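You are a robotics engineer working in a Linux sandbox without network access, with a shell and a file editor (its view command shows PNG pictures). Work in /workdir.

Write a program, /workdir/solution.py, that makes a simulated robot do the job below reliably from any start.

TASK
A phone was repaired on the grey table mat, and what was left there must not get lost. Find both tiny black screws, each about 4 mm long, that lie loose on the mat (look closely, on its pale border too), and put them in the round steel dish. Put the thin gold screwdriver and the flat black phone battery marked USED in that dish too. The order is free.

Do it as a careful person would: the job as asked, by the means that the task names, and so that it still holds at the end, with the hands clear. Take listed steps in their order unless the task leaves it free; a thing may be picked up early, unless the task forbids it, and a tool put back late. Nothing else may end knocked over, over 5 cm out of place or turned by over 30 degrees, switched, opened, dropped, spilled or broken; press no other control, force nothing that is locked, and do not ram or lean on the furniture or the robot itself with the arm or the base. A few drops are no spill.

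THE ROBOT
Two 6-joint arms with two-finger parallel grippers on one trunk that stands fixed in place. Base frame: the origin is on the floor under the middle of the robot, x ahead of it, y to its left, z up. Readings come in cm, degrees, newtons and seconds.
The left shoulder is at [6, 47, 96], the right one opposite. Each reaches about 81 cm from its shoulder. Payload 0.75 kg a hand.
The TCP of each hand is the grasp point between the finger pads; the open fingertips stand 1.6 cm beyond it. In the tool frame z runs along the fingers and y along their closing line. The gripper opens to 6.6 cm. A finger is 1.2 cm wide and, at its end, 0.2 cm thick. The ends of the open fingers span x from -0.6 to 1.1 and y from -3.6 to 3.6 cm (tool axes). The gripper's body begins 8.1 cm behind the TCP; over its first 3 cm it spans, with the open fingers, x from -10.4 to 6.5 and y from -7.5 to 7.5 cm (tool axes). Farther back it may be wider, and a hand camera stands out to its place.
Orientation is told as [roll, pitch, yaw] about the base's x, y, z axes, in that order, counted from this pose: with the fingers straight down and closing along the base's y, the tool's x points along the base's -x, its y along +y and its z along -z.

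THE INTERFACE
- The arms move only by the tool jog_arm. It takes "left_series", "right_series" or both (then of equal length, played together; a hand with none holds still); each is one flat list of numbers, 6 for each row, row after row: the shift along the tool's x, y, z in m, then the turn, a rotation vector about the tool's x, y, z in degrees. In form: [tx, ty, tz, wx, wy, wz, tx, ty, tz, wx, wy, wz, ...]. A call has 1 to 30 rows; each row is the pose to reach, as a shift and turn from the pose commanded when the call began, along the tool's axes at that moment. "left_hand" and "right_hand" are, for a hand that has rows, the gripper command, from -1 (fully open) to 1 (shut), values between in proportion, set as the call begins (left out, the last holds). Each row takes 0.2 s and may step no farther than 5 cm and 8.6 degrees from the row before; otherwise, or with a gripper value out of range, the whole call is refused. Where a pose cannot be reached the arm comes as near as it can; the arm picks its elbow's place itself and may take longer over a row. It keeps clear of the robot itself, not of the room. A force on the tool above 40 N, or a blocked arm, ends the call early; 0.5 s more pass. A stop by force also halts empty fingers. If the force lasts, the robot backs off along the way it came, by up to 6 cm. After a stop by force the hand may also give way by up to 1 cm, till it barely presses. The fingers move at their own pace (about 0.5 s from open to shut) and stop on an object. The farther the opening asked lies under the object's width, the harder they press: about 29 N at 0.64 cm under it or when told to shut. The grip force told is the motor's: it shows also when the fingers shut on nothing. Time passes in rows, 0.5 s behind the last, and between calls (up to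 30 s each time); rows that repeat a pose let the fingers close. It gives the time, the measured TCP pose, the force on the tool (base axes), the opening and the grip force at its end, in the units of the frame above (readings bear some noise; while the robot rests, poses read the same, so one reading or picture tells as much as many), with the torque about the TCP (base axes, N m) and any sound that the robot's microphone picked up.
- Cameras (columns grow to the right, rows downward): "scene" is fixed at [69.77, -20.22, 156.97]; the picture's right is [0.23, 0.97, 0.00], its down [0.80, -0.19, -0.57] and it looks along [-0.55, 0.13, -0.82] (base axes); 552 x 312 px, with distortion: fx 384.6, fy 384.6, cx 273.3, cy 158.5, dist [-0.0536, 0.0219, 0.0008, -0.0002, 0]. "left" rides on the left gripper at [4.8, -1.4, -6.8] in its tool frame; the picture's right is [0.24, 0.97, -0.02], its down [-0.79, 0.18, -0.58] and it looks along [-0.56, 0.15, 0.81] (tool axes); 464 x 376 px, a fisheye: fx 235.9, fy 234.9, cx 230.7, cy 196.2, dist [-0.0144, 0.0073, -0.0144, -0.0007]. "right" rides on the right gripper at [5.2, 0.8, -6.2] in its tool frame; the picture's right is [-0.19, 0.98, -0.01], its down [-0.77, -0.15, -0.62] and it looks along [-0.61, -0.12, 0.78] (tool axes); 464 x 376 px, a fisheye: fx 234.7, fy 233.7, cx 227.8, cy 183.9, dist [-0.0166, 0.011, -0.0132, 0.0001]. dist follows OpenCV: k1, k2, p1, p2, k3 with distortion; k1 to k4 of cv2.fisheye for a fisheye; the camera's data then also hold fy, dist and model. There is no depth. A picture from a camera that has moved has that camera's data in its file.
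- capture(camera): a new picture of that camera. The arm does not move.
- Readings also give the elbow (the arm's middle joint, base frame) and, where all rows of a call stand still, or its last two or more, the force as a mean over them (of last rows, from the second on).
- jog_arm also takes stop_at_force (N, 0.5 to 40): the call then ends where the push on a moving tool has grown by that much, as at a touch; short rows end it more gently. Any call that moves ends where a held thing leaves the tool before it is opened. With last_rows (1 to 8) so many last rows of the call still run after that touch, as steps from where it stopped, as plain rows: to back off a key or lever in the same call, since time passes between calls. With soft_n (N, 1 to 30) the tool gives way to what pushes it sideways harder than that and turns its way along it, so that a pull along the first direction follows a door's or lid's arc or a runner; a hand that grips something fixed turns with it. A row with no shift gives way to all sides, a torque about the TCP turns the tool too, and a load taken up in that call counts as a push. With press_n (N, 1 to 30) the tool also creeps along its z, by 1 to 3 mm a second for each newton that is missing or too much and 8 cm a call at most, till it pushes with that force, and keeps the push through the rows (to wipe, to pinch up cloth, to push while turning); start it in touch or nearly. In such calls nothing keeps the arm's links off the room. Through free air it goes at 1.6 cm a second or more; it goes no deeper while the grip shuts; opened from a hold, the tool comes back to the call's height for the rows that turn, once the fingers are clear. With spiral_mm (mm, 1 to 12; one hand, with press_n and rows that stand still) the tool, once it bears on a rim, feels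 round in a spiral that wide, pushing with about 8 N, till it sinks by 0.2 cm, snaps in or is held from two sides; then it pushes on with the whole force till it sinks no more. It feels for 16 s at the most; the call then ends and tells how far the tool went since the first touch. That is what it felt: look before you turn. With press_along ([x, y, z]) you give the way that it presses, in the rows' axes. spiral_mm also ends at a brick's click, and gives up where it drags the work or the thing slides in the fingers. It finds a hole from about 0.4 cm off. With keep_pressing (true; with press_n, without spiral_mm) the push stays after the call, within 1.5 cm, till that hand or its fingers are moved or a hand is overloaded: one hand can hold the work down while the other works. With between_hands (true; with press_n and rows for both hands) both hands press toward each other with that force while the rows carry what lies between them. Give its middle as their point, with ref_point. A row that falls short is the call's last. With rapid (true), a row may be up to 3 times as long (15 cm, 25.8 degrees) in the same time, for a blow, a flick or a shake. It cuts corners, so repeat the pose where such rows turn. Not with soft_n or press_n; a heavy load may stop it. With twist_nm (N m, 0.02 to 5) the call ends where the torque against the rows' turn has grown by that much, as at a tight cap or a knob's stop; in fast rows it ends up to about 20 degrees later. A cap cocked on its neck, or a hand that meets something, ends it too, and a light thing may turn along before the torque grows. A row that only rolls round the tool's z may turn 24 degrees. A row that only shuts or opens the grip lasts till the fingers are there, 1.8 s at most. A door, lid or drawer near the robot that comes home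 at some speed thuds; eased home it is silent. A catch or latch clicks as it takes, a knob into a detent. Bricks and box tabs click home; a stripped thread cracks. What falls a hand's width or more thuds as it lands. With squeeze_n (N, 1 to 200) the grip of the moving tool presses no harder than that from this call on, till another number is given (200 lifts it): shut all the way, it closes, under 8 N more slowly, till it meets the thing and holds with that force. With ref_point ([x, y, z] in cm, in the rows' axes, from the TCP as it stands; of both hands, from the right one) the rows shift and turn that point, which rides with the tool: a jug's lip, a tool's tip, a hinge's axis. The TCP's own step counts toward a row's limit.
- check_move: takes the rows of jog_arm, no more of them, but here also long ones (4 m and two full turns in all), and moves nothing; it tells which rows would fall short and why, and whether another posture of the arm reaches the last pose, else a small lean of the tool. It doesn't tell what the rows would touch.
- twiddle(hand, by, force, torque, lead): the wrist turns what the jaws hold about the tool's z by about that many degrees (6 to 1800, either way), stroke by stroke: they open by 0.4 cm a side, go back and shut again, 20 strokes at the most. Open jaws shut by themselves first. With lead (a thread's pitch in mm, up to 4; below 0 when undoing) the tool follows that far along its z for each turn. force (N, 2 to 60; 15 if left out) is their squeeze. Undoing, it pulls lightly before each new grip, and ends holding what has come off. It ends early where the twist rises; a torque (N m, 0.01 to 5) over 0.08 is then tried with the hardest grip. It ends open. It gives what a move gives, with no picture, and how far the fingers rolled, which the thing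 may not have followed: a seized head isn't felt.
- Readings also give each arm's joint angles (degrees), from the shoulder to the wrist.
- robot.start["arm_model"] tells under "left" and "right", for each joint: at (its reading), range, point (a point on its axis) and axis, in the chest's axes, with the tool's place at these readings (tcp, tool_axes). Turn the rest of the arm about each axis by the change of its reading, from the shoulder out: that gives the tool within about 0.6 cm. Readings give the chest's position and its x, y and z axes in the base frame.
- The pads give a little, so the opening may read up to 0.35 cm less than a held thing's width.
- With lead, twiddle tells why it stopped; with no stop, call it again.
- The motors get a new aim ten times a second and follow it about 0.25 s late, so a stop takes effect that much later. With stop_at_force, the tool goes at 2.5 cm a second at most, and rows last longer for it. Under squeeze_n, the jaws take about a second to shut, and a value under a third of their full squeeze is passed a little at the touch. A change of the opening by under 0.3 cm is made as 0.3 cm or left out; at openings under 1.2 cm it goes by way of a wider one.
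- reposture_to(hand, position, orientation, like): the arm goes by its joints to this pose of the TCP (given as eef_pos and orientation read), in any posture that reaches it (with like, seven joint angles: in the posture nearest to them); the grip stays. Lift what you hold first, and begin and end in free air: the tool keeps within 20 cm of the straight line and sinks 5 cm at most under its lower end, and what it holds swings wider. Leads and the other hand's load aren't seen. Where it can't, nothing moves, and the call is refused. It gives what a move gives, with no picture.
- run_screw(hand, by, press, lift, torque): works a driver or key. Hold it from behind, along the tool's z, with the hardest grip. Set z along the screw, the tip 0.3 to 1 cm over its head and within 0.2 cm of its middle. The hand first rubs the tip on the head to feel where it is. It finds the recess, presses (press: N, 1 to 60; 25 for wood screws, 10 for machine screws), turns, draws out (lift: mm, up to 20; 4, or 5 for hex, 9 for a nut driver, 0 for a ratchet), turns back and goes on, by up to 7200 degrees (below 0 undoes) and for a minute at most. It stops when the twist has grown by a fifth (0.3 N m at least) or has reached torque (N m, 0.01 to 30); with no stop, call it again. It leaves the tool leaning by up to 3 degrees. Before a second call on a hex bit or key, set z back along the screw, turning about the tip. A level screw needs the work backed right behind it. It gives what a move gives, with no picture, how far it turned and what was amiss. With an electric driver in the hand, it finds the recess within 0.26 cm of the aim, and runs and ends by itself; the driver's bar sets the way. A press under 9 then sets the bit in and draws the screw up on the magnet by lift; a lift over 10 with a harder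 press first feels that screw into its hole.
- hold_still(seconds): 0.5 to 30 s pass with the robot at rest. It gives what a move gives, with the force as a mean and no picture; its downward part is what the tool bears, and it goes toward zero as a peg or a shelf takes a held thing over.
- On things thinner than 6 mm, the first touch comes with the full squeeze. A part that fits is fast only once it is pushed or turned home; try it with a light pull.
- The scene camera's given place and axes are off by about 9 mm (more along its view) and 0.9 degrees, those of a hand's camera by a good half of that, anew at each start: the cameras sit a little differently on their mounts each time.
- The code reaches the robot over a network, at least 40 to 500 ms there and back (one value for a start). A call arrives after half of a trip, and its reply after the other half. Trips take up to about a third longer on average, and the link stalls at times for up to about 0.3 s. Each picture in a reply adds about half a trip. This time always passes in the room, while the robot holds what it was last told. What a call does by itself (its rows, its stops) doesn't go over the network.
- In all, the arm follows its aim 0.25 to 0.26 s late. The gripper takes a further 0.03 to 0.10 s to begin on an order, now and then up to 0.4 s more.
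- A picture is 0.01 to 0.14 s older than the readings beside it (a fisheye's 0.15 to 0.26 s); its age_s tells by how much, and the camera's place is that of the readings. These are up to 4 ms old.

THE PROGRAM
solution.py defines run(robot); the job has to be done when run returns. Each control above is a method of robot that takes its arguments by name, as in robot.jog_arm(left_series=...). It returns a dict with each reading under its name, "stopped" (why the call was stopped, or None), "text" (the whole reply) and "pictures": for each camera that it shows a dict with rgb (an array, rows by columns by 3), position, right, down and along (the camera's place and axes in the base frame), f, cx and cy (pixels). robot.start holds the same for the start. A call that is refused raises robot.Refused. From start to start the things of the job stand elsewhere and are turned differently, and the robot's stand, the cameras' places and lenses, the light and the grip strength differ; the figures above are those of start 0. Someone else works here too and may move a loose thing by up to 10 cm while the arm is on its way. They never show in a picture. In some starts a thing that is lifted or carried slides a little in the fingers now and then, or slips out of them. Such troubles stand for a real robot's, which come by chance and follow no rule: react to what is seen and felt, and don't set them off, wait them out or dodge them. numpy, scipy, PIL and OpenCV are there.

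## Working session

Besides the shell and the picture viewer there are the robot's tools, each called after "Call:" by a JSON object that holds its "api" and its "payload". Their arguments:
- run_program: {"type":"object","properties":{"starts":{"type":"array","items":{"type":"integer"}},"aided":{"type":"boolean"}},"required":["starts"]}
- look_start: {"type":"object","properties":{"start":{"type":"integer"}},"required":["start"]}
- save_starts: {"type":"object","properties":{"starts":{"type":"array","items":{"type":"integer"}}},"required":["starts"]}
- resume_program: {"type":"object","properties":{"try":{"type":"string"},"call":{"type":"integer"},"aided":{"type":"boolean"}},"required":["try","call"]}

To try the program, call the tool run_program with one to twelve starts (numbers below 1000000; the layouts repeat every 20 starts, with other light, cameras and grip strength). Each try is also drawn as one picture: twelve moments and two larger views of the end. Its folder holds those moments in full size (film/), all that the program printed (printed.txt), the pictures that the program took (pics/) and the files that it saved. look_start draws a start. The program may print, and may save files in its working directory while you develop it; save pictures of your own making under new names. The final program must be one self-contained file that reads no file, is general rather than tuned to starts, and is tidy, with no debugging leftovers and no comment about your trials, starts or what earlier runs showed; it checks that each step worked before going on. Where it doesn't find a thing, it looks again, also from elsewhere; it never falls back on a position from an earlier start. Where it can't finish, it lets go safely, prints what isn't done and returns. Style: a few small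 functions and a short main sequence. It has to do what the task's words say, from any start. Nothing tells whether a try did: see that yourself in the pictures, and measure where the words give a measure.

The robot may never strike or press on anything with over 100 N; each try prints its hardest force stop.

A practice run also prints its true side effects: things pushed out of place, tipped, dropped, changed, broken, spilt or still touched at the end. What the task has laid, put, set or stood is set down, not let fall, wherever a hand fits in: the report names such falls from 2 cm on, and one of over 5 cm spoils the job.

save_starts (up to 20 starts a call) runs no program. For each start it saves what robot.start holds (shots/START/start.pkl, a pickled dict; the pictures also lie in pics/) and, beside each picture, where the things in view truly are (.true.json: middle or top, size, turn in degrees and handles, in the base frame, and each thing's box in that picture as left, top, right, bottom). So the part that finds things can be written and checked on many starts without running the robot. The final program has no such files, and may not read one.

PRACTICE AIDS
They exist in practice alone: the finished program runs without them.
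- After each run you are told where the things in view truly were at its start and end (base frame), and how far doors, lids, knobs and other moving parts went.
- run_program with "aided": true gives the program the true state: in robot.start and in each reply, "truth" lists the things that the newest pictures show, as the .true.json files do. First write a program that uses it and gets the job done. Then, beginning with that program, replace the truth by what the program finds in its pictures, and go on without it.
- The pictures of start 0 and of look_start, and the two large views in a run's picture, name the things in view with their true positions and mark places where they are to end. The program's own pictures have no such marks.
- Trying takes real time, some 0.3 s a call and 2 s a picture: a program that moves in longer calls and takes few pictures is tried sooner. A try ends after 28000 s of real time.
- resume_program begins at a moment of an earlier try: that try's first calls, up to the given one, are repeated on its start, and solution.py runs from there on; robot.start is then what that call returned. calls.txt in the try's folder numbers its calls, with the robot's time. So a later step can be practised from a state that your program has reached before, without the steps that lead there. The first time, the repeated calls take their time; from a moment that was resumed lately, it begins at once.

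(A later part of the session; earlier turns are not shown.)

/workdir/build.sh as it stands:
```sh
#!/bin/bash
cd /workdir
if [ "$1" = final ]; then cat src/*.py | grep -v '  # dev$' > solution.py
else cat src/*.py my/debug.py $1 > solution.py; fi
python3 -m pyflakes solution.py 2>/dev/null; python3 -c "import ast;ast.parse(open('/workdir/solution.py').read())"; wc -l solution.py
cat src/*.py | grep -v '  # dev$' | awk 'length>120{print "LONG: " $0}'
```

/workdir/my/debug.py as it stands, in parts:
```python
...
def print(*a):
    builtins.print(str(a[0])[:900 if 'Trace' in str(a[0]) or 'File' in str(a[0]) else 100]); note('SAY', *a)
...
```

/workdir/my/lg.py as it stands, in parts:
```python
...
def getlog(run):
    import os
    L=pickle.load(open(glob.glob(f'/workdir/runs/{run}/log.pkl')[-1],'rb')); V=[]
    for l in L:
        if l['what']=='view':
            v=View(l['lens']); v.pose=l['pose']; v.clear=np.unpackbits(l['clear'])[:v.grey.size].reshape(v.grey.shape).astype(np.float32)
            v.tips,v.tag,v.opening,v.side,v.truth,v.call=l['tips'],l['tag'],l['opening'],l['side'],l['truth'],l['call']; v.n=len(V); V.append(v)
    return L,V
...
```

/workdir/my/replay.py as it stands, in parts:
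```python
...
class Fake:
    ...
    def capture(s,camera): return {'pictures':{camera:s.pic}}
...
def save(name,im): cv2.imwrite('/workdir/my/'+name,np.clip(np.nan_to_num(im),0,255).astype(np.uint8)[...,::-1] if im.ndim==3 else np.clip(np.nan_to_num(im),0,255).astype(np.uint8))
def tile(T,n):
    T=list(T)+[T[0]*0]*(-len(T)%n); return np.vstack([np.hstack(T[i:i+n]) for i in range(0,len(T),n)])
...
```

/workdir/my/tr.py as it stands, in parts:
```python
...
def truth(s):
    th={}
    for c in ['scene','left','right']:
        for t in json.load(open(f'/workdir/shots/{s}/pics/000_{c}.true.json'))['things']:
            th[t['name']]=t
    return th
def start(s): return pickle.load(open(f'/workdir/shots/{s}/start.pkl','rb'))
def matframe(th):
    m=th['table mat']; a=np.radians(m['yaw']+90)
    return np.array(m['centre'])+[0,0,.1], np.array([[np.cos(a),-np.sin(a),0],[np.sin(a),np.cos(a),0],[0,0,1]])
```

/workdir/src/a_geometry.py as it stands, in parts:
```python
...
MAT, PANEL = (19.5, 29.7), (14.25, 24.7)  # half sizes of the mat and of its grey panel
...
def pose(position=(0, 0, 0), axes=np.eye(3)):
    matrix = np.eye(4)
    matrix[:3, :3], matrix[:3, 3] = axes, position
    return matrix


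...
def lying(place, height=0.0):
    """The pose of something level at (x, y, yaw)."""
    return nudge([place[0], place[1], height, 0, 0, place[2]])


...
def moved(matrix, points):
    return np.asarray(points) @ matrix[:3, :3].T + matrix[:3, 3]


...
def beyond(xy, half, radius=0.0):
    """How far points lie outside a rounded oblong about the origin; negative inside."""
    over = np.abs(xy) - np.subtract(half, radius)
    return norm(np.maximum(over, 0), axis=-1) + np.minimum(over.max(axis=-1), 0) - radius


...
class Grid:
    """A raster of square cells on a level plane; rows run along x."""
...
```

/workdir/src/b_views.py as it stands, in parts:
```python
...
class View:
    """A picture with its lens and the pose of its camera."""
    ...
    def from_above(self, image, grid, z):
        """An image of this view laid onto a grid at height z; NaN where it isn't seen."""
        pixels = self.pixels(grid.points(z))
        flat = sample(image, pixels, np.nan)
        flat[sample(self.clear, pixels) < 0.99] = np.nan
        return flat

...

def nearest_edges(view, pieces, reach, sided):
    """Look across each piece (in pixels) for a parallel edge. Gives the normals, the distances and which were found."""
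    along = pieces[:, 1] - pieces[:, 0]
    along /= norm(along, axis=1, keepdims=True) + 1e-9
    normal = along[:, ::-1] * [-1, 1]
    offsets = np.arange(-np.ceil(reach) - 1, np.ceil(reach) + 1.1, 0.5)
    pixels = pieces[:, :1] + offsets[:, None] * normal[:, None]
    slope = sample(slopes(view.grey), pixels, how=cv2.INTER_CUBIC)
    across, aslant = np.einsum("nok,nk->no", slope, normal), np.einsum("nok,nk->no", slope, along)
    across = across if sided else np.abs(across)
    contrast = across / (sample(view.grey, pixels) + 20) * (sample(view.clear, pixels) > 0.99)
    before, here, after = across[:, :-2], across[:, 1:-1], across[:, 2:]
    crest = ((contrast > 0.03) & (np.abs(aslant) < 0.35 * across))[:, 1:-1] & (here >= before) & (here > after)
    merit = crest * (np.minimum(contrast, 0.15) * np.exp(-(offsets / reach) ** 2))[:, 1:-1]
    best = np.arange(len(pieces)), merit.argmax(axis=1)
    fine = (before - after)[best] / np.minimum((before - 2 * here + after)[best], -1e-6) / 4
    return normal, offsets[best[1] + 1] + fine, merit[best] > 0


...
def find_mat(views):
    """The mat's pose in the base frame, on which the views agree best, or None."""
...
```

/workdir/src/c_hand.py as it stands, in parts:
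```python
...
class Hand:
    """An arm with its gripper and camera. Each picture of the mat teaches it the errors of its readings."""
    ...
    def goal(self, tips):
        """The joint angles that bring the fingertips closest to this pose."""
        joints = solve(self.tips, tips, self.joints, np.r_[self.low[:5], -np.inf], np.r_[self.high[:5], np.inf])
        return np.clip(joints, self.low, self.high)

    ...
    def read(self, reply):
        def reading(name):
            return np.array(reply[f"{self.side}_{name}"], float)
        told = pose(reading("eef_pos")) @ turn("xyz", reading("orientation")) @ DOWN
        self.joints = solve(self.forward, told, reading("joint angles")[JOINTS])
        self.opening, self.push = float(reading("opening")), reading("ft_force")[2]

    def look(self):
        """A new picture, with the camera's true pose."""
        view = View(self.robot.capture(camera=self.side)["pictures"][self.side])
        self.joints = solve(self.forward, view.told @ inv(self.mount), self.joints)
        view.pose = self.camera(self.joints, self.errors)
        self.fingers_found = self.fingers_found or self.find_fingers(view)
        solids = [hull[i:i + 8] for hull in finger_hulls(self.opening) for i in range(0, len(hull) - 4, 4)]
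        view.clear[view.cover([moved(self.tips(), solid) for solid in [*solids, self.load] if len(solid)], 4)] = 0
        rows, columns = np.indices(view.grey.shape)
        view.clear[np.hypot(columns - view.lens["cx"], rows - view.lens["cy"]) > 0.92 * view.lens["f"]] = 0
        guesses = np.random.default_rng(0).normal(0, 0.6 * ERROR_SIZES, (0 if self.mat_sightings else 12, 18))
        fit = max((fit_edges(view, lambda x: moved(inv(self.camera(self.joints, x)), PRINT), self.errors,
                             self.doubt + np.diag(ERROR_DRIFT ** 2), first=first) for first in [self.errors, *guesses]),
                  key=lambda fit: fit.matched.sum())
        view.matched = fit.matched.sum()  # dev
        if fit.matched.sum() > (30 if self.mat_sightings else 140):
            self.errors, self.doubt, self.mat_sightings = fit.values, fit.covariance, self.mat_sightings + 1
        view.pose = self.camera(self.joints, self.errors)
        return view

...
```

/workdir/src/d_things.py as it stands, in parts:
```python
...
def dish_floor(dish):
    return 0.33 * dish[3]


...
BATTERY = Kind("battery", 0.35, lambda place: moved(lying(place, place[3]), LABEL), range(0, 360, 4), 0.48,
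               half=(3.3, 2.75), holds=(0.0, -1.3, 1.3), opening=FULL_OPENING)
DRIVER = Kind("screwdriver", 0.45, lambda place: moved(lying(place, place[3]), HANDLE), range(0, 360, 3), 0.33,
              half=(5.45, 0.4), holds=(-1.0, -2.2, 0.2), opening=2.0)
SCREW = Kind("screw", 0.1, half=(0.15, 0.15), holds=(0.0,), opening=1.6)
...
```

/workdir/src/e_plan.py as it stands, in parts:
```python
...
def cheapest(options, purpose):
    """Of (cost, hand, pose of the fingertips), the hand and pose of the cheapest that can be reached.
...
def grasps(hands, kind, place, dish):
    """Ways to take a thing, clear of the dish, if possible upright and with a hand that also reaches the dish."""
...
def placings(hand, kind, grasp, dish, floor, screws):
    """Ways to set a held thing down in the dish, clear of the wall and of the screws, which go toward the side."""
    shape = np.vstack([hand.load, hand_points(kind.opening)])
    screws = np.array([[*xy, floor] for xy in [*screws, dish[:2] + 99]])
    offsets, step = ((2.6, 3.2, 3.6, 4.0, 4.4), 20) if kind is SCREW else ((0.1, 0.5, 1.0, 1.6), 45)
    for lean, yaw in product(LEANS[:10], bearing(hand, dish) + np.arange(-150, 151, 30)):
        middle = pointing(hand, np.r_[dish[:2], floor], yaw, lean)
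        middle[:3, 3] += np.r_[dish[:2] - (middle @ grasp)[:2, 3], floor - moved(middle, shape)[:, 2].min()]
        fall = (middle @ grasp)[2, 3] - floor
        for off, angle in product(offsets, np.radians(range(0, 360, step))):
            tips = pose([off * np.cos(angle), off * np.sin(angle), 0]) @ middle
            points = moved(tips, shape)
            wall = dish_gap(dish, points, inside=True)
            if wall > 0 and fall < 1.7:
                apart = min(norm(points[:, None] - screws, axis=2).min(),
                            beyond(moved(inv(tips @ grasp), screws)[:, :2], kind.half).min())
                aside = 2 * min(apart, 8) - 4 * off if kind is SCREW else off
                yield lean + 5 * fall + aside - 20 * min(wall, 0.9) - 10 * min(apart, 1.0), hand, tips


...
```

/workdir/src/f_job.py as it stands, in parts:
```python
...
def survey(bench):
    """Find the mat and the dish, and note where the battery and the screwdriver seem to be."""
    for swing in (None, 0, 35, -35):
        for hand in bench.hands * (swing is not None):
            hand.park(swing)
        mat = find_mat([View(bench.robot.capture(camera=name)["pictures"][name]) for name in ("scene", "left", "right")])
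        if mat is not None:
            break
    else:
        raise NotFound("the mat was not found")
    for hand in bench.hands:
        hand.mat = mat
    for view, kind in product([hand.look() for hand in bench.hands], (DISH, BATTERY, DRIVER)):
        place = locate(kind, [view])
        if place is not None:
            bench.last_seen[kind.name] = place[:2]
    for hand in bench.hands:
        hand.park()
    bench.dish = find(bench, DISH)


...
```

```bash
cd /workdir/my && nproc && cat > t23.py <<'E'
from replay import *
import sys,collections
from multiprocessing import Pool
def one(s):
    rng=np.random.default_rng(s); st=tr.start(s); th=tr.truth(s); c,R=tr.matframe(th); yaw0=th['table mat']['yaw']+90
    H=[Hand(Fake(st),k) for k in ('right','left')]
    for h in H: h.mat=pose(c,R)
    P=lambda n: np.r_[((np.array(th[n]['centre'])-c)@R)[:2],th[n]['yaw']-yaw0+(90 if th[n]['size'][1]>th[n]['size'][0] else 0),0]
    d=P('steel parts dish'); d[2:]=th['steel parts dish']['size'][0]/2,th['steel parts dish']['size'][2]
    out=[]
    for trial in range(int(sys.argv[1])):
        screws=[]; row=[]
        for kind,p in ((SCREW,None),(SCREW,None),(BATTERY,P('used phone battery')),(DRIVER,P('precision screwdriver'))):
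            while True:
                q=np.r_[rng.uniform(-18,-3),rng.uniform(-28,-2),0,0] if p is None else p.copy()
                if trial: a=rng.uniform(0,7); q[:2]+=rng.uniform(4,10)*np.array([np.cos(a),np.sin(a)]); q[2]+=rng.normal(0,15)
                pts=moved(lying(q),[[x*kind.half[0],y*kind.half[1],0] for x in np.linspace(-1,1,7) for y in (-1,0,1)])[:,:2]
                if (p is not None and not trial) or (norm(pts-d[:2],axis=1).min()>d[2]+.5 and beyond(pts,MAT).max()<-.5): break
            t=time.time()
            try: h,tips=cheapest(grasps(H,kind,q,d),'take')
            except NoWay: row.append('NEAR' if norm(q[:2]-d[:2])<d[2]+7 else 'FAR'); continue
            g=inv(tips)@lying(q); h.load=moved(g,np.multiply(list(product(np.linspace(-1,1,5),(-1,1),[0])),[*kind.half,0]))
            try: t2=cheapest(placings(h,kind,g,d,dish_floor(d),screws),'set')[1]
            except NoWay: row.append('PUT'); continue
            tl=lambda m: '%d/%d'%(round(np.degrees(np.arccos(min(1,-m[2,2])))),h.goal(m)[2])
            x=(t2@g)[:2,3]; gap=min([beyond(moved(inv(t2@g),[*z,1.4])[:2],kind.half) for z in screws]+[9])
            row.append(f'{h.side[0]} {tl(tips)}>{tl(t2)} o{norm(x-d[:2]):.1f} g{gap:.1f} {time.time()-t:.0f}s')
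            if kind is SCREW: screws.append(x)
        out.append(row)
    return out
with Pool() as p: A=p.map(one,range(20))
if sys.argv[1]=='1':
    for s,o in enumerate(A): print(s,' | '.join(o[0]))
print(collections.Counter((i,r) for o in A for row in o[1:] for i,r in enumerate(row) if r.isupper()))
print(collections.Counter((s,i,r) for s,o in enumerate(A) for row in o[1:] for i,r in enumerate(row) if r in('FAR','PUT')))
E
export OMP_NUM_THREADS=1 OPENBLAS_NUM_THREADS=1; time python3 t23.py 1
```

```text
2
0 r 0/108>0/96 o4.0 g9.0 1s | r 5/132>0/92 o3.2 g2.4 1s | r 0/104>0/83 o0.5 g0.6 0s | l 0/93>12/49 o0.5 g3.2 0s
1 r 0/100>0/69 o4.4 g9.0 1s | r 0/87>0/63 o4.0 g2.7 1s | r 0/97>0/50 o1.0 g0.8 0s | l 0/101>0/55 o0.5 g3.7 0s
2 r 0/106>0/77 o4.0 g9.0 1s | r 0/100>0/75 o4.0 g2.5 1s | r 0/117>0/57 o1.0 g1.1 0s | l 0/90>28/42 o0.5 g0.9 0s
3 r 10/98>0/56 o4.4 g9.0 1s | l 10/63>0/59 o3.6 g1.4 1s | r 0/69>8/43 o1.0 g1.0 0s | l 0/120>0/65 o0.1 g3.2 0s
4 r 0/81>0/46 o4.4 g9.0 1s | r 0/79>0/46 o4.4 g1.3 1s | r 0/70>12/47 o0.1 g1.0 0s | l 0/105>0/56 o0.5 g3.5 0s
5 r 0/93>0/41 o4.4 g9.0 1s | r 0/98>8/52 o3.2 g1.0 1s | r 0/73>16/45 o1.0 g0.9 0s | l 0/111>0/60 o0.1 g2.8 0s
6 r 0/73>20/46 o3.6 g9.0 1s | r 0/78>20/39 o2.6 g0.8 1s | r 0/97>28/40 o0.1 g-0.3 0s | l 0/105>0/58 o0.1 g2.3 0s
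7 r 0/88>0/61 o4.0 g9.0 1s | r 10/84>0/58 o4.0 g2.5 1s | r 0/72>4/42 o1.0 g1.0 0s | l 0/83>12/54 o0.1 g0.9 0s
8 l 0/82>0/57 o4.4 g9.0 1s | l 0/70>0/57 o4.4 g1.4 1s | r 0/99>12/41 o1.6 g1.2 0s | l 0/109>4/53 o1.6 g2.3 0s
9 r 0/81>0/60 o4.4 g9.0 1s | r 0/99>0/60 o4.4 g1.3 1s | r 0/109>4/45 o0.1 g1.0 0s | l 0/100>0/60 o0.1 g3.4 0s
10 r 0/79>0/54 o4.4 g9.0 1s | r 0/87>0/50 o4.4 g2.8 1s | r 0/74>8/43 o1.0 g1.1 0s | l 0/93>8/49 o1.0 g1.1 0s
11 r 0/91>0/56 o4.4 g9.0 1s | r 0/100>0/52 o4.4 g2.8 1s | r 0/106>8/45 o1.0 g1.1 0s | l 0/93>0/62 o0.1 g3.7 0s
12 r 0/122>0/85 o3.6 g9.0 1s | r 0/116>0/83 o3.6 g2.3 1s | r 0/85>0/74 o0.5 g0.6 0s | r 0/47>0/71 o0.1 g1.2 0s
13 r 0/98>0/71 o4.0 g9.0 1s | r 0/73>0/69 o4.0 g2.6 1s | r 0/121>0/48 o1.0 g1.1 0s | l 0/90>12/52 o1.0 g1.4 0s
14 r 0/59>4/51 o4.4 g9.0 1s | r 0/55>4/51 o4.4 g1.4 1s | r 0/80>12/43 o0.1 g1.0 0s | l 0/96>0/69 o0.1 g3.6 0s
15 r 0/118>0/102 o4.4 g9.0 1s | r 0/109>0/100 o4.4 g2.8 1s | r 0/99>0/86 o1.0 g1.3 0s | r 5/43>0/87 o1.0 g1.1 0s
16 l 0/59>0/104 o3.6 g9.0 1s | l 0/72>0/102 o3.6 g2.3 1s | l 5/43>0/91 o1.0 g0.6 0s | l 0/109>0/92 o0.1 g1.1 0s
17 r 0/81>0/69 o4.4 g9.0 1s | r 5/88>0/68 o4.4 g1.4 1s | r 0/90>0/48 o0.1 g1.0 0s | l 0/102>8/47 o1.0 g1.2 0s
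18 r 0/83>0/68 o4.4 g9.0 1s | r 0/120>0/68 o4.4 g1.3 1s | r 0/110>0/47 o0.1 g1.0 0s | l 0/73>28/44 o1.6 g2.5 0s
19 r 16/78>0/81 o4.0 g9.0 1s | r 0/127>0/78 o4.0 g2.5 1s | r 0/121>0/62 o1.0 g1.0 0s | l 0/86>16/45 o0.1 g3.2 0s
Counter()
Counter()
real	0m21.805s
user	0m39.594s
sys	0m0.115s
```

```bash
cd /workdir && sed -i 's/- 10 \* min(apart, 1.0), hand, tips/- 12 * min(apart, 0.8), hand, tips/' src/e_plan.py && python3 - <<'E'
p='/workdir/src/f_job.py'; s=open(p).read()
s=s.replace('''        mat = find_mat([View(bench.robot.capture(camera=name)["pictures"][name]) for name in ("scene", "left", "right")])
''','''        mat = find_mat([photograph(bench.robot, camera) for camera in ("scene", "left", "right")])
''')
open(p,'w').write(s)
p='/workdir/src/c_hand.py'; s=open(p).read()
s=s.replace('''View(self.robot.capture(camera=self.side)["pictures"][self.side])''','photograph(self.robot, self.side)')
open(p,'w').write(s)
p='/workdir/src/b_views.py'; s=open(p).read()
s=s.replace('''def nearest_edges(''','''def photograph(robot, camera):
    return View(robot.capture(camera=camera)["pictures"][camera])


def nearest_edges(''')
open(p,'w').write(s)
E
./build.sh; cd my; export OMP_NUM_THREADS=1 OPENBLAS_NUM_THREADS=1; time python3 t23.py 16
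```

```text
1064 solution.py
Counter({(3, 'FAR'): 6, (1, 'NEAR'): 4, (0, 'NEAR'): 4, (0, 'FAR'): 4, (2, 'NEAR'): 4, (2, 'FAR'): 3, (3, 'NEAR'): 3, (1, 'FAR'): 1})
Counter({(12, 3, 'FAR'): 4, (16, 0, 'FAR'): 3, (15, 3, 'FAR'): 2, (16, 2, 'FAR'): 2, (4, 2, 'FAR'): 1, (6, 0, 'FAR'): 1, (14, 1, 'FAR'): 1})
real	5m48.691s
user	10m33.295s
sys	0m0.123s
```

Call:
{"api": "run_program", "payload": {"starts": [6,8,14,3], "aided": true}}

```text
start 6: the program ran to its end; ended at 497 s after 300 calls; force stops 0; side effects: none; picture: runs/010_start6/film.png
truly, at the start (base frame, cm): steel parts dish middle [44.6, 9.3, 79.1], turned -87.0 degrees; precision screwdriver middle [36.9, 20.2, 77.5], turned -145.0 degrees; used phone battery middle [36.6, -15.6, 77.2], turned 97.0 degrees; red glasses middle [46.1, 30.1, 78.9], turned -53.0 degrees; table mat middle [49.9, 9.5, 77.0], turned -83.0 degrees; red glasses left arm middle [46.6, 30.0, 77.7], turned to -0.0 degrees (shut 0.0, open 84.0); red glasses right arm middle [46.3, 30.8, 77.5], turned to -0.0 degrees (shut 0.0, open 84.0); black glasses middle [53.5, 29.4, 79.0], turned -39.0 degrees; black glasses left arm middle [54.1, 29.5, 77.7], turned to -0.0 degrees (shut 0.0, open 84.0); black glasses right arm middle [53.6, 30.2, 77.5], turned to -0.0 degrees (shut 0.0, open 84.0); green phone middle [61.8, 7.6, 77.6], turned -176.0 degrees
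truly, at the end (base frame, cm): steel parts dish middle [44.6, 9.3, 79.1], turned -87.0 degrees; precision screwdriver middle [44.2, 8.9, 79.2], turned -164.0 degrees; used phone battery middle [43.7, 9.6, 78.6], turned 145.0 degrees; red glasses middle [46.1, 30.1, 78.9], turned -53.0 degrees; red glasses right arm middle [46.2, 30.8, 77.5], turned to -0.0 degrees (shut 0.0, open 84.0); red glasses left arm middle [46.6, 30.0, 77.7], turned to -0.0 degrees (shut 0.0, open 84.0); black glasses middle [53.5, 29.4, 79.0], turned -39.0 degrees; black glasses right arm middle [53.6, 30.2, 77.5], turned to -0.0 degrees (shut 0.0, open 84.0); black glasses left arm middle [54.1, 29.4, 77.7], turned to -0.0 degrees (shut 0.0, open 84.0)
truly, parts that move: red glasses left arm turns from 0 (shut) to 84 (open) degrees: -0 at the start, -0 to -0 on the way, -0 at the end; red glasses right arm turns from 0 (shut) to 84 (open) degrees: -0 at the start, -0 to -0 on the way, -0 at the end; black glasses left arm turns from 0 (shut) to 84 (open) degrees: -0 at the start, -0 to -0 on the way, -0 at the end; black glasses right arm turns from 0 (shut) to 84 (open) degrees: -0 at the start, -0 to -0 on the way, -0 at the end; screwdriver swivel cap turns from 0 (shut) to 360 (open) degrees: -0 at the start, -0.4 to -0 on the way, -0.4 at the end; phone volume rocker turns from 0 (shut) to 3 (open) degrees: -0 at the start, -0 to -0 on the way, 0 at the end; phone power button slides from 0 (shut) to 1 (open) mm: -0 at the start, -0 to -0 on the way, -0 at the end; glasses case lid turns from 0 (shut) to 95 (open) degrees: -0 at the start, -0 to -0 on the way, -0 at the end
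All four things are in the dish.

start 8: the program ran to its end; ended at 522 s after 332 calls; force stops 0; side effects: none; picture: runs/010_start8/film.png
truly, at the start (base frame, cm): steel parts dish middle [45.9, 3.0, 79.8], turned -176.0 degrees; precision screwdriver middle [35.5, 21.8, 78.2], turned 86.0 degrees; used phone battery middle [35.5, -15.7, 78.0], turned 11.0 degrees; red glasses middle [46.4, 31.6, 79.7], turned -58.0 degrees; red glasses left arm middle [46.9, 31.4, 78.4], turned to -0.0 degrees (shut 0.0, open 84.0); table mat middle [48.3, 10.7, 77.7], turned -89.0 degrees; red glasses right arm middle [46.6, 32.2, 78.3], turned to -0.0 degrees (shut 0.0, open 84.0); black glasses middle [53.7, 30.2, 79.7], turned -44.0 degrees; black glasses left arm middle [54.3, 30.2, 78.4], turned to -0.0 degrees (shut 0.0, open 84.0); black glasses right arm middle [53.9, 30.9, 78.3], turned to -0.0 degrees (shut 0.0, open 84.0); green phone middle [60.0, 7.8, 78.3], turned 179.0 degrees; white sim card middle [73.3, 17.6, 77.7], turned -62.0 degrees; new phone battery middle [75.6, 20.7, 77.8], turned -118.0 degrees
truly, at the end (base frame, cm): steel parts dish middle [45.9, 3.0, 79.8], turned -176.0 degrees; precision screwdriver middle [44.8, 4.6, 79.9], turned -48.0 degrees; used phone battery middle [45.5, 2.8, 79.3], turned -39.0 degrees; red glasses middle [46.4, 31.6, 79.7], turned -58.0 degrees; red glasses right arm middle [46.6, 32.2, 78.3], turned to -0.0 degrees (shut 0.0, open 84.0); red glasses left arm middle [46.9, 31.4, 78.4], turned to -0.0 degrees (shut 0.0, open 84.0); black glasses middle [53.7, 30.2, 79.7], turned -44.0 degrees; black glasses right arm middle [53.9, 30.9, 78.3], turned to -0.0 degrees (shut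 0.0, open 84.0); black glasses left arm middle [54.3, 30.2, 78.4], turned to -0.0 degrees (shut 0.0, open 84.0)
truly, parts that move: red glasses left arm turns from 0 (shut) to 84 (open) degrees: -0 at the start, -0 to -0 on the way, -0 at the end; red glasses right arm turns from 0 (shut) to 84 (open) degrees: -0 at the start, -0 to -0 on the way, -0 at the end; black glasses left arm turns from 0 (shut) to 84 (open) degrees: -0 at the start, -0 to -0 on the way, -0 at the end; black glasses right arm turns from 0 (shut) to 84 (open) degrees: -0 at the start, -0 to -0 on the way, -0 at the end; glasses case lid turns from 0 (shut) to 95 (open) degrees: -0 at the start, -0 to -0 on the way, -0 at the end; screwdriver swivel cap turns from 0 (shut) to 360 (open) degrees: -0 at the start, -0 to 0.8 on the way, 0.8 at the end; phone power button slides from 0 (shut) to 1 (open) mm: -0 at the start, -0 to -0 on the way, -0 at the end
the right hand stopped: its load slipped out
All four things are in the dish.

start 14: the program ran to its end; ended at 413 s after 278 calls; force stops 0; side effects: none; picture: runs/010_start14/film.png
truly, at the start (base frame, cm): steel parts dish middle [39.6, 5.4, 78.3], turned -136.0 degrees; precision screwdriver middle [38.7, 16.2, 76.6], turned -71.0 degrees; used phone battery middle [41.0, -11.6, 76.3], turned 77.0 degrees; screwdriver swivel cap middle [33.5, 14.4, 76.6], turned to -0.0 degrees (shut 0.0, open 360.0); table mat middle [50.1, 9.4, 76.1], turned -85.0 degrees; red glasses middle [46.8, 30.1, 78.1], turned -54.0 degrees; red glasses left arm middle [47.3, 30.0, 76.8], turned to -0.0 degrees (shut 0.0, open 84.0); red glasses right arm middle [47.0, 30.8, 76.6], turned to -0.0 degrees (shut 0.0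, open 84.0); black glasses middle [54.2, 29.2, 78.1], turned -41.0 degrees; black glasses left arm middle [54.8, 29.3, 76.8], turned to -0.0 degrees (shut 0.0, open 84.0); black glasses right arm middle [54.3, 30.0, 76.6], turned to -0.0 degrees (shut 0.0, open 84.0); green phone middle [62.0, 7.3, 76.7], turned -177.0 degrees
truly, at the end (base frame, cm): steel parts dish middle [39.6, 5.4, 78.3], turned -136.0 degrees; precision screwdriver middle [39.8, 5.3, 78.4], turned -141.0 degrees; used phone battery middle [39.6, 5.5, 77.8], turned 148.0 degrees; red glasses middle [46.8, 30.1, 78.1], turned -54.0 degrees; red glasses right arm middle [47.0, 30.8, 76.6], turned to -0.0 degrees (shut 0.0, open 84.0); red glasses left arm middle [47.3, 30.0, 76.8], turned to -0.0 degrees (shut 0.0, open 84.0); black glasses middle [54.2, 29.2, 78.1], turned -41.0 degrees; black glasses right arm middle [54.3, 30.0, 76.6], turned to -0.0 degrees (shut 0.0, open 84.0); black glasses left arm middle [54.8, 29.3, 76.8], turned to -0.0 degrees (shut 0.0, open 84.0)
truly, parts that move: screwdriver swivel cap turns from 0 (shut) to 360 (open) degrees: -0 at the start, -1.3 to -0 on the way, -1.3 at the end; red glasses left arm turns from 0 (shut) to 84 (open) degrees: -0 at the start, -0 to -0 on the way, -0 at the end; red glasses right arm turns from 0 (shut) to 84 (open) degrees: -0 at the start, -0 to -0 on the way, -0 at the end; black glasses left arm turns from 0 (shut) to 84 (open) degrees: -0 at the start, -0 to -0 on the way, -0 at the end; black glasses right arm turns from 0 (shut) to 84 (open) degrees: -0 at the start, -0 to -0 on the way, -0 at the end; phone volume rocker turns from 0 (shut) to 3 (open) degrees: 0 at the start, 0 to 0 on the way, 0 at the end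; phone power button slides from 0 (shut) to 1 (open) mm: -0 at the start, -0 to -0 on the way, -0 at the end; glasses case lid turns from 0 (shut) to 95 (open) degrees: -0 at the start, -0 to -0 on the way, -0 at the end
All four things are in the dish.

start 3: the program ran to its end; ended at 386 s after 265 calls; force stops 0; side effects: none; picture: runs/010_start3/film.png
truly, at the start (base frame, cm): steel parts dish middle [38.4, 3.4, 78.8], turned 93.0 degrees; precision screwdriver middle [30.5, 21.4, 77.0], turned 10.0 degrees; used phone battery middle [43.8, -10.5, 76.8], turned -6.0 degrees; table mat middle [41.0, 12.4, 76.5], turned -89.0 degrees; green phone middle [52.7, 9.5, 77.1], turned 179.0 degrees; red glasses middle [39.2, 33.4, 78.4], turned -58.0 degrees; red glasses left arm middle [39.6, 33.2, 77.2], turned to -0.0 degrees (shut 0.0, open 84.0); black glasses middle [46.5, 31.9, 78.5], turned -45.0 degrees; red glasses right arm middle [39.3, 34.0, 77.1], turned to -0.0 degrees (shut 0.0, open 84.0); black glasses left arm middle [47.1, 32.0, 77.2], turned to -0.0 degrees (shut 0.0, open 84.0); black glasses right arm middle [46.6, 32.7, 77.1], turned to -0.0 degrees (shut 0.0, open 84.0)
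truly, at the end (base frame, cm): steel parts dish middle [38.5, 3.4, 78.8], turned 92.0 degrees; precision screwdriver middle [38.1, 4.0, 78.8], turned 36.0 degrees; used phone battery middle [38.4, 3.7, 78.2], turned -32.0 degrees; red glasses middle [39.2, 33.4, 78.4], turned -58.0 degrees; red glasses right arm middle [39.3, 34.0, 77.1], turned to -0.0 degrees (shut 0.0, open 84.0); red glasses left arm middle [39.6, 33.2, 77.2], turned to -0.0 degrees (shut 0.0, open 84.0); black glasses middle [46.5, 31.9, 78.5], turned -45.0 degrees; black glasses right arm middle [46.6, 32.7, 77.1], turned to -0.0 degrees (shut 0.0, open 84.0); black glasses left arm middle [47.1, 32.0, 77.2], turned to -0.0 degrees (shut 0.0, open 84.0); glasses case lid middle [63.5, 51.5, 79.7], turned to -0.0 degrees (shut 0.0, open 95.0); glasses case middle [63.6, 51.5, 77.4], turned -89.0 degrees
truly, parts that move: red glasses left arm turns from 0 (shut) to 84 (open) degrees: -0 at the start, -0 to -0 on the way, -0 at the end; red glasses right arm turns from 0 (shut) to 84 (open) degrees: -0 at the start, -0 to -0 on the way, -0 at the end; black glasses left arm turns from 0 (shut) to 84 (open) degrees: -0 at the start, -0 to -0 on the way, -0 at the end; black glasses right arm turns from 0 (shut) to 84 (open) degrees: -0 at the start, -0 to -0 on the way, -0 at the end; glasses case lid turns from 0 (shut) to 95 (open) degrees: -0 at the start, -0 to -0 on the way, -0 at the end; screwdriver swivel cap turns from 0 (shut) to 360 (open) degrees: -0 at the start, -0 to -0 on the way, 0 at the end; phone volume rocker turns from 0 (shut) to 3 (open) degrees: -0 at the start, -0 to -0 on the way, 0 at the end; phone power button slides from 0 (shut) to 1 (open) mm: -0 at the start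, -0 to -0 on the way, -0 at the end
All four things are in the dish.
```

```bash
cd /workdir && cd my && cat > end.py <<'E'
from lg import *
import sys,os,re
T=[]
for d in sorted(glob.glob(f'/workdir/runs/{sys.argv[1]}_*'),key=lambda d:int(d.split('start')[1])):
    run=os.path.basename(d); L,V=getlog(run); N=[l['a'] for l in L if l['what']=='note']; txt=open(d+'/trace.txt').read()
    F=max(int(x) for x in re.findall(r' F (\d+)',txt)); sw=[a[2] for a in N if a[0]=='sweep']
    sh=lambda k:min([a[4]/max(a[5],.4) for a in N if a[0]=='sight' and a[1]==k][2:]+[9])
    print(run[4:],'views',len(V),'F',F,'sweep',len(sw),[float(x) for x in sw if x>1.1],'speck',min([a[3] for a in N if a[0]=='speck' and a[1]>1]+[99]),'held',[a[2] for a in N if a[0]=='HELD'],
      'aim %.2f'%max([abs(a[2][:3]).max() for a in N if a[0]=='AIM']+[0]),'down %.2f'%max([abs(a[2][:3]).max() for a in N if a[0]=='DOWN']+[0]),'share %.2f %.2f %.2f'%(sh('dish'),sh('battery'),sh('screwdriver')),'DISH'*any(a[0][:4]=='DISH' for a in N),'SOUND'*('SOUND' in txt),'REFUSED'*('REFUSED' in txt))
    E=[a for a in N if a[0]=='END']
    if E:
        dish,S=E[0][1],E[0][2]; g=Grid(dish[:2]-7.5,dish[:2]+7.499,.05); z=dish_floor(dish)+.1
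        for v in [v for v in V if v.tag=='end']:
            v.clear[:]=1; im=np.nan_to_num(v.from_above(v.rgb,g,z)); im=np.ascontiguousarray(255*(im/np.percentile(im,99))**.7,np.float32)
            for s in S: cv2.circle(im,tuple(int(x) for x in ((s-g.low)/g.cell)[::-1]),14,(255,0,0))
            T.append(cv2.putText(im,run[9:],(2,14),0,.5,(255,255,0)))
if T: save('a.png',tile(T,4) if len(T)<=8 else cv2.resize(tile(T,6),None,fx=.8,fy=.8,interpolation=cv2.INTER_AREA))
E
python3 end.py 010;  grep -E "^    call|^HELD|^AIM|^SAY|^STOP" ../runs/010_start8/trace.txt | grep -B7 -A4 "^SAY the" | cut -c1-140
```

```text
start3 views 48 F 29 sweep 8 [4.289999961853027, 1.840000033378601] speck 2.4 held [0.29, 0.19, 5.4, 0.69] aim 0.17 down 0.18 share 0.47 0.82 0.68   
start6 views 46 F 36 sweep 6 [4.929999828338623, 2.2300000190734863] speck 5.23 held [0.2, 0.31, 5.38, 0.7] aim 0.19 down 0.40 share 0.60 0.81 0.75   
start8 views 49 F 36 sweep 5 [1.5700000524520874, 1.340000033378601] speck 1.79 held [0.2, 0.2, 5.38, 5.38, 0.7] aim 0.06 down 0.17 share 0.65 0.67 0.70   
start14 views 45 F 34 sweep 5 [2.259999990463257, 2.740000009536743] speck 2.2 held [0.21, 0.21, 5.38, 0.71] aim 0.17 down 0.46 share 0.64 0.81 0.61   
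    call196 t310 r n5 [-13.78 -26.41   0.07] tilt 1 lag [ 0.08 -2.64 -0.02  0.11  0.14 -0.26] el 101 fz -8.4 F 13 op 5.38 
    call197 t312 r n5 [-13.72 -26.29   0.63] tilt 0 lag [ 0.12 -2.36 -0.29 -0.07  0.04  0.4 ] el 101 fz -7.0 F 14 op 5.38 
HELD battery 5.38
    call198 t314 r n5 [-14.01 -26.51   1.71] tilt 1 lag [ 0.07 -2.55 -0.54 -0.14  0.22  0.2 ] el 101 fz -9.7 F 10 op 5.38 
    call199 t316 r n8 [-13.79 -26.39   5.87] tilt 1 lag [ 0.11 -2.48 -0.72 -0.09 -0.09  0.21] el 99 fz -9.5 F 10 op 4.43 
STOP jog_arm stopped in row 1 (right hand): the held thing left the tool; the commanded pose is now the measured one
    call201 t318 r n19 [-13.71 -26.38   6.1 ] tilt 0 lag [-0.16 -1.54 -0.39  0.04 -0.34 -0.2 ] el 99 fz -2.4 F 5 op 0.0 
SAY the right hand stopped: its load slipped out
    call202 t319 r n2 [-13.64 -26.41   6.1 ] tilt 0 lag [-0.09 -1.53 -0.4   0.11 -0.25  0.04] el 99 fz -3.8 F 8 op 6.59 G
    call203 t325 r n24 [-13.18 -26.04  12.94] tilt 0 lag [-0.05 -2.37 -0.69 -0.    0.23  0.14] el 93 fz -8.4 F 9 op 6.59 
    call204 t326 r n3 [-13.19 -26.01  13.06] tilt 0 lag [-0.07 -2.33 -0.75 -0.02  0.33  0.61] el 93 fz -8.6 F 9 op 6.59 
    call206 t331 r n19 [-13.25 -26.12  13.02] tilt 0 lag [ 0.18 -0.18 -0.73 -0.17  0.12 -0.15] el 92 fz -0.8 F 14 op 6.59 
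```

View /workdir/my/a.png

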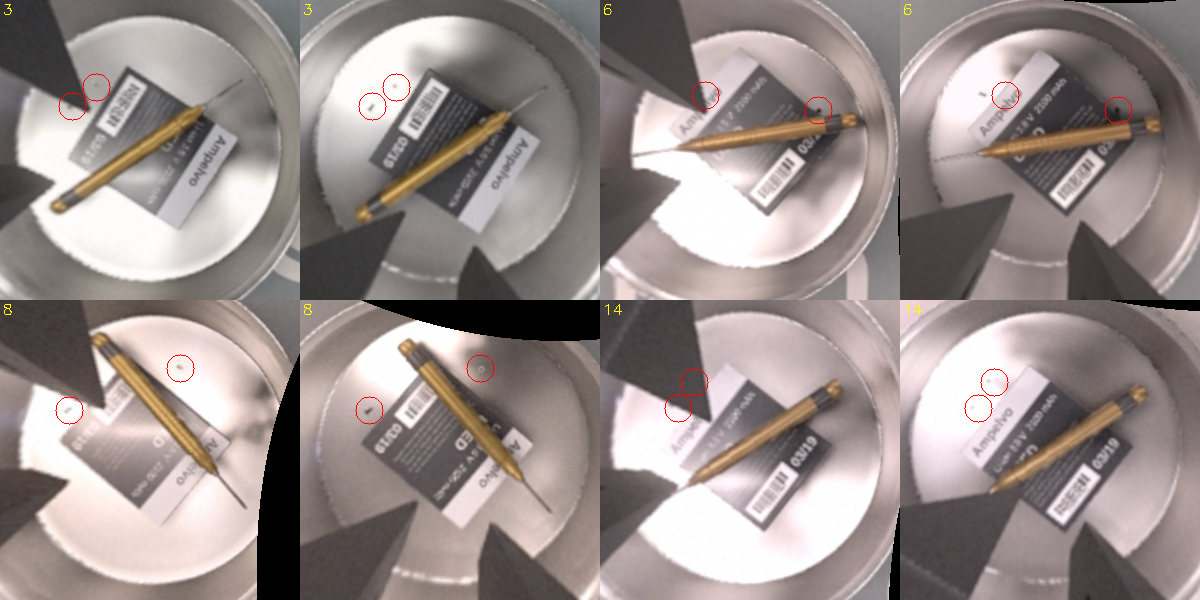

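```bash
cd /workdir && for s in 6 8 14; do echo == $s; grep -E "^    call" runs/010_start$s/trace.txt | grep -B1 -E " F (3[1-9]|4[0-9])" | cut -c5-130 | head -14; done
```

```text
== 6
call69 t132 l n7 [-17.54 -11.02   4.81] tilt 1 lag [ 0.15 -3.34 -0.15  0.15 -0.13 -0.09] el 46 fz -9.1 F 10 op 0.2 
call70 t134 l n5 [-16.26 -10.38   6.52] tilt 2 lag [-0.26 -2.45 -1.1   0.1   0.88  0.06] el 47 fz -3.9 F 35 op 0.2 

call216 t366 r n1 [-5.57  0.24  3.18] tilt 28 lag [-0.17  0.46 -2.13  0.26  0.78 -0.15] el 41 fz 2.3 F 15 op 5.38 
call217 t367 r n1 [-5.56  0.27  2.83] tilt 28 lag [-0.18 -0.03 -1.53  0.25  0.48 -0.15] el 40 fz 3.7 F 32 op 5.38 
call218 t368 r n1 [-5.5   0.35  2.84] tilt 28 lag [-0.2  -0.22 -0.94  0.33  0.17 -0.31] el 40 fz 2.6 F 31 op 5.38 

call222 t372 r n1 [-5.43  0.42  2.83] tilt 28 lag [-0.18  0.13 -0.8   0.28 -0.01 -0.17] el 40 fz 6.4 F 9 op 5.38 
call223 t373 r n1 [-5.42  0.43  2.82] tilt 28 lag [-0.18 -0.11 -0.77  0.27  0.19 -0.16] el 40 fz 4.9 F 31 op 5.38 

call229 t381 r n5 [-5.56  0.18  7.58] tilt 27 lag [-0.08 -2.66 -1.59  0.12  0.7  -0.01] el 36 fz -5.7 F 17 op 6.59 
call231 t384 r n6 [-3.54 -3.   11.97] tilt 27 lag [-0.13 -2.79 -0.99 -0.06  0.85  0.05] el 36 fz -0.8 F 36 op 6.59 
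== 8
call86 t137 r n1 [ -4.55 -11.68   1.31] tilt 4 lag [ 0.09 -0.16 -0.34  0.03  0.05 -0.21] el 42 fz 6.0 F 8 op 0.22 
call87 t138 r n1 [ -4.54 -11.68   1.31] tilt 4 lag [ 0.05 -0.12 -0.19  0.14 -0.14 -0.28] el 42 fz 6.0 F 33 op 0.22 

call98 t152 r n5 [ -4.98 -12.62   6.59] tilt 2 lag [-0.09 -1.45  0.34 -0.09 -0.27  0.02] el 39 fz 4.1 F 19 op 1.62 
call99 t154 r n5 [ -5.16 -12.94  10.64] tilt 3 lag [-0.07 -3.15  0.18 -0.04  0.08  0.31] el 39 fz 1.5 F 36 op 1.62 

call237 t376 r n4 [-2.62 -8.55  6.41] tilt 16 lag [ 0.23 -2.33 -1.27 -0.17  0.2   0.18] el 43 fz -5.9 F 11 op 5.38 
call238 t378 r n4 [-2.67 -8.52  5.65] tilt 15 lag [ 0.09 -0.55 -0.64  0.1  -0.54 -0.13] el 43 fz 0.0 F 31 op 5.38 
call240 t379 r n4 [-2.54 -8.35  4.77] tilt 15 lag [ 0.16 -0.98  0.1  -0.23 -0.96  0.14] el 43 fz 0.2 F 32 op 5.38 

call242 t383 r n5 [-2.34 -8.29  3.03] tilt 17 lag [ 0.14 -0.12 -0.7   0.03  0.34  0.06] el 46 fz 5.6 F 9 op 5.38 
call243 t383 r n1 [-2.58 -8.58  2.25] tilt 15 lag [ 0.12 -0.47 -0.86  0.13 -0.09  0.03] el 45 fz 0.1 F 32 op 5.38 
call244 t384 r n1 [-2.56 -8.56  2.17] tilt 15 lag [ 0.12 -0.54 -0.66  0.12 -0.23  0.03] el 45 fz 1.7 F 33 op 5.38 
== 14
call117 t170 r n2 [ -5.9  -14.23   0.01] tilt 0 lag [-0.14 -0.26 -0.37 -0.02  0.19 -0.13] el 46 fz 6.8 F 7 op 0.21 G
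call118 t171 r n5 [ -5.81 -14.14   1.17] tilt 0 lag [-0.04 -2.77 -0.77  0.04  0.46 -0.16] el 45 fz -6.2 F 34 op 0.21 

call140 t202 r n5 [-13.98  -6.02   7.47] tilt 4 lag [ 0.05 -3.04 -0.88  0.03  0.45  0.05] el 46 fz -8.0 F 8 op 1.61 
call142 t204 r n5 [-13.14  -7.17   9.96] tilt 4 lag [-0.16 -2.68 -0.78  0.03  0.54  0.25] el 46 fz -0.4 F 32 op 1.61 

call210 t301 r n5 [-6.86 -9.55 11.74] tilt 10 lag [-0.09 -0.6   0.4   0.28 -0.6  -0.19] el 44 fz 5.8 F 6 op 6.58 
call211 t303 r n7 [ -5.23 -13.65  17.44] tilt 10 lag [-0.29 -2.34 -1.41  0.36  1.16 -0.19] el 44 fz 1.8 F 31 op 6.58 
```

```bash
cd /workdir && grep -E "^    call" runs/010_start6/trace.txt | awk '{n=substr($1,5)+0} n>=198 && n<=226' | cut -c9-120; echo; grep -E "^    call" runs/010_start8/trace.txt | awk '{n=substr($1,5)+0} n>=76 && n<=99' | cut -c9-120
```

```text
198 t333 r n4 [-16.07 -23.55   1.04] tilt 1 lag [ 0.19 -2.46 -0.56 -0.12  0.11  0.13] el 96 fz -9.5 F 10 op 5.38
199 t335 r n5 [-16.22 -23.64   2.42] tilt 1 lag [ 0.17 -2.58 -0.69 -0.13  0.14  0.04] el 96 fz -9.9 F 10 op 5.38
200 t337 r n8 [-16.16 -23.56   6.67] tilt 1 lag [ 0.01 -2.35 -0.74  0.15  0.   -0.15] el 94 fz -8.8 F 10 op 5.38
201 t342 r n19 [-7.51 -7.71  6.09] tilt 17 lag [ 0.04 -0.25 -1.    0.15  0.04 -0.63] el 58 fz 0.4 F 24 op 5.38 
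202 t344 r n6 [-6.86 -6.    9.14] tilt 20 lag [ 0.14 -2.46 -0.3   0.25 -0.44 -0.52] el 53 fz -6.1 F 8 op 5.38 
203 t346 r n6 [-6.75 -5.63  6.61] tilt 20 lag [ 0.03 -0.23 -0.2   0.25 -0.28 -0.37] el 53 fz 6.0 F 7 op 5.38 
204 t348 r n6 [-6.61 -4.28  8.6 ] tilt 22 lag [ 0.08 -2.49 -1.22  0.21  0.19 -0.5 ] el 50 fz -5.2 F 11 op 5.38 
205 t349 r n5 [-6.54 -4.06  5.84] tilt 21 lag [ 0.04 -0.79 -0.22  0.03 -0.88 -0.2 ] el 49 fz 1.8 F 25 op 5.38 
206 t351 r n6 [-5.97 -2.28  8.68] tilt 25 lag [ 0.13 -2.57 -0.5   0.01 -0.16 -0.28] el 44 fz -7.3 F 11 op 5.38 
207 t353 r n5 [-5.93 -2.04  6.48] tilt 25 lag [ 0.05 -0.2  -1.04 -0.07  0.3  -0.13] el 45 fz 4.7 F 7 op 5.38 
208 t355 r n6 [-5.85 -0.7   9.33] tilt 27 lag [ 0.04 -2.71 -0.65  0.22  0.06 -0.64] el 40 fz -7.3 F 10 op 5.38 
209 t357 r n6 [-5.64 -0.29  6.8 ] tilt 27 lag [ 0.   -0.15 -0.63 -0.01 -0.13 -0.02] el 40 fz 3.9 F 5 op 5.38 
210 t358 r n4 [-5.6  -0.05  7.35] tilt 28 lag [ 0.22 -2.71 -1.52 -0.03  0.53 -0.18] el 39 fz -7.8 F 8 op 5.38 
211 t360 r n4 [-5.58  0.14  6.21] tilt 27 lag [ 0.24 -0.27 -1.1  -0.18 -0.13  0.1 ] el 38 fz 3.1 F 16 op 5.38 
213 t362 r n4 [-5.64  0.54  5.74] tilt 28 lag [-0.01 -0.1  -1.02  0.04  0.16 -0.25] el 39 fz 4.5 F 5 op 5.38 
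214 t364 r n5 [-5.63  0.49  4.56] tilt 29 lag [-0.17  0.48 -1.74 -0.06  0.65 -0.25] el 41 fz 5.0 F 7 op 5.38 
215 t365 r n5 [-5.6   0.3   3.31] tilt 28 lag [-0.19  0.37 -1.96  0.19  0.72 -0.21] el 41 fz 2.4 F 19 op 5.38 
216 t366 r n1 [-5.57  0.24  3.18] tilt 28 lag [-0.17  0.46 -2.13  0.26  0.78 -0.15] el 41 fz 2.3 F 15 op 5.38 
217 t367 r n1 [-5.56  0.27  2.83] tilt 28 lag [-0.18 -0.03 -1.53  0.25  0.48 -0.15] el 40 fz 3.7 F 32 op 5.38 
218 t368 r n1 [-5.5   0.35  2.84] tilt 28 lag [-0.2  -0.22 -0.94  0.33  0.17 -0.31] el 40 fz 2.6 F 31 op 5.38 
219 t369 r n1 [-5.5   0.36  2.84] tilt 28 lag [-0.19 -0.16 -0.83  0.26  0.   -0.17] el 40 fz 4.1 F 28 op 5.38 
220 t370 r n1 [-5.47  0.39  2.84] tilt 28 lag [-0.19 -0.09 -0.75  0.27 -0.04 -0.18] el 40 fz 6.2 F 9 op 5.38 
221 t371 r n1 [-5.47  0.39  2.84] tilt 28 lag [-0.19  0.   -0.71  0.27 -0.18 -0.18] el 40 fz 4.9 F 10 op 5.38 
222 t372 r n1 [-5.43  0.42  2.83] tilt 28 lag [-0.18  0.13 -0.8   0.28 -0.01 -0.17] el 40 fz 6.4 F 9 op 5.38 
223 t373 r n1 [-5.42  0.43  2.82] tilt 28 lag [-0.18 -0.11 -0.77  0.27  0.19 -0.16] el 40 fz 4.9 F 31 op 5.38 
224 t374 r n2 [-5.52  0.34  2.4 ] tilt 28 lag [-0.19 -0.61 -0.38  0.25 -0.29 -0.16] el 39 fz 2.6 F 29 op 6.59 G
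225 t376 r n5 [-5.51  0.26  3.76] tilt 28 lag [-0.05 -2.54 -1.63 -0.12  0.68  0.03] el 39 fz -7.5 F 16 op 6.59 
226 t378 r n5 [-5.58  0.12  4.67] tilt 27 lag [ 0.01 -2.47 -2.13 -0.15  0.71  0.15] el 39 fz -8.3 F 8 op 6.59 

76 t127 r n6 [ -4.59 -11.56   5.27] tilt 4 lag [ 0.05 -0.4  -0.39  0.14 -0.17 -0.2 ] el 39 fz 3.2 F 10 op 0.22 
78 t129 r n5 [ -4.52 -11.43   4.27] tilt 5 lag [ 0.09 -0.59  0.1  -0.1  -0.08 -0.17] el 40 fz 4.1 F 11 op 0.22 
79 t130 r n5 [ -4.63 -11.58   2.87] tilt 4 lag [ 0.1  -0.1  -0.7  -0.21  0.4  -0.1 ] el 42 fz 6.2 F 11 op 0.22 
80 t132 r n5 [ -4.67 -11.59   2.07] tilt 4 lag [ 0.09 -0.02 -0.7  -0.3   0.35 -0.1 ] el 42 fz 5.0 F 9 op 0.22 
81 t133 r n1 [ -4.63 -11.79   1.56] tilt 4 lag [ 0.09 -0.34 -0.65  0.04  0.24 -0.21] el 42 fz 2.4 F 17 op 0.22 
82 t134 r n1 [ -4.63 -11.79   1.55] tilt 4 lag [ 0.09 -0.26 -0.58  0.04  0.1  -0.21] el 42 fz 4.9 F 7 op 0.22 
83 t134 r n1 [ -4.64 -11.77   1.43] tilt 4 lag [ 0.07 -0.29 -0.52  0.04  0.07 -0.23] el 42 fz 4.5 F 7 op 0.22 
84 t135 r n1 [ -4.57 -11.71   1.39] tilt 4 lag [ 0.09 -0.27 -0.43  0.03  0.15 -0.21] el 42 fz 4.5 F 5 op 0.22 
85 t136 r n1 [ -4.55 -11.68   1.35] tilt 4 lag [ 0.09 -0.21 -0.38  0.03  0.15 -0.21] el 42 fz 5.7 F 9 op 0.22 
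86 t137 r n1 [ -4.55 -11.68   1.31] tilt 4 lag [ 0.09 -0.16 -0.34  0.03  0.05 -0.21] el 42 fz 6.0 F 8 op 0.22 
87 t138 r n1 [ -4.54 -11.68   1.31] tilt 4 lag [ 0.05 -0.12 -0.19  0.14 -0.14 -0.28] el 42 fz 6.0 F 33 op 0.22 
88 t139 r n1 [ -4.53 -11.67   1.3 ] tilt 4 lag [ 0.05 -0.09 -0.03  0.14 -0.33 -0.27] el 42 fz 10.6 F 11 op 0.22 
89 t140 r n1 [ -4.52 -11.67   1.3 ] tilt 4 lag [ 0.06 -0.33 -0.15  0.14  0.03 -0.27] el 42 fz 6.8 F 16 op 0.22 
90 t142 r n2 [ -4.42 -11.81   1.33] tilt 4 lag [ 0.26 -0.3  -0.15  0.03 -0.1  -0.13] el 42 fz -0.6 F 19 op 1.6 G
91 t143 r n5 [ -4.52 -11.92   2.29] tilt 4 lag [ 0.09 -2.81 -1.35 -0.2   0.62 -0.02] el 42 fz -7.9 F 8 op 1.62 
92 t145 r n6 [ -4.43 -11.88   4.88] tilt 4 lag [ 0.12 -3.09 -0.5  -0.2  -0.19 -0.02] el 39 fz -8.1 F 9 op 1.62 
94 t147 r n5 [ -4.45 -11.89   6.24] tilt 3 lag [ 0.14 -2.86 -1.09 -0.21  0.34 -0.02] el 37 fz -7.8 F 9 op 1.62 
95 t149 r n5 [ -4.4  -11.81   7.49] tilt 4 lag [ 0.14 -3.06 -0.6  -0.21  0.14 -0.12] el 34 fz -8.3 F 10 op 1.62 
97 t151 r n5 [ -4.87 -12.45  10.14] tilt 3 lag [-0.2  -3.84  0.48  0.07 -0.49  0.12] el 33 fz -8.5 F 9 op 1.62 
98 t152 r n5 [ -4.98 -12.62   6.59] tilt 2 lag [-0.09 -1.45  0.34 -0.09 -0.27  0.02] el 39 fz 4.1 F 19 op 1.62 
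99 t154 r n5 [ -5.16 -12.94  10.64] tilt 3 lag [-0.07 -3.15  0.18 -0.04  0.08  0.31] el 39 fz 1.5 F 36 op 1.62 
```

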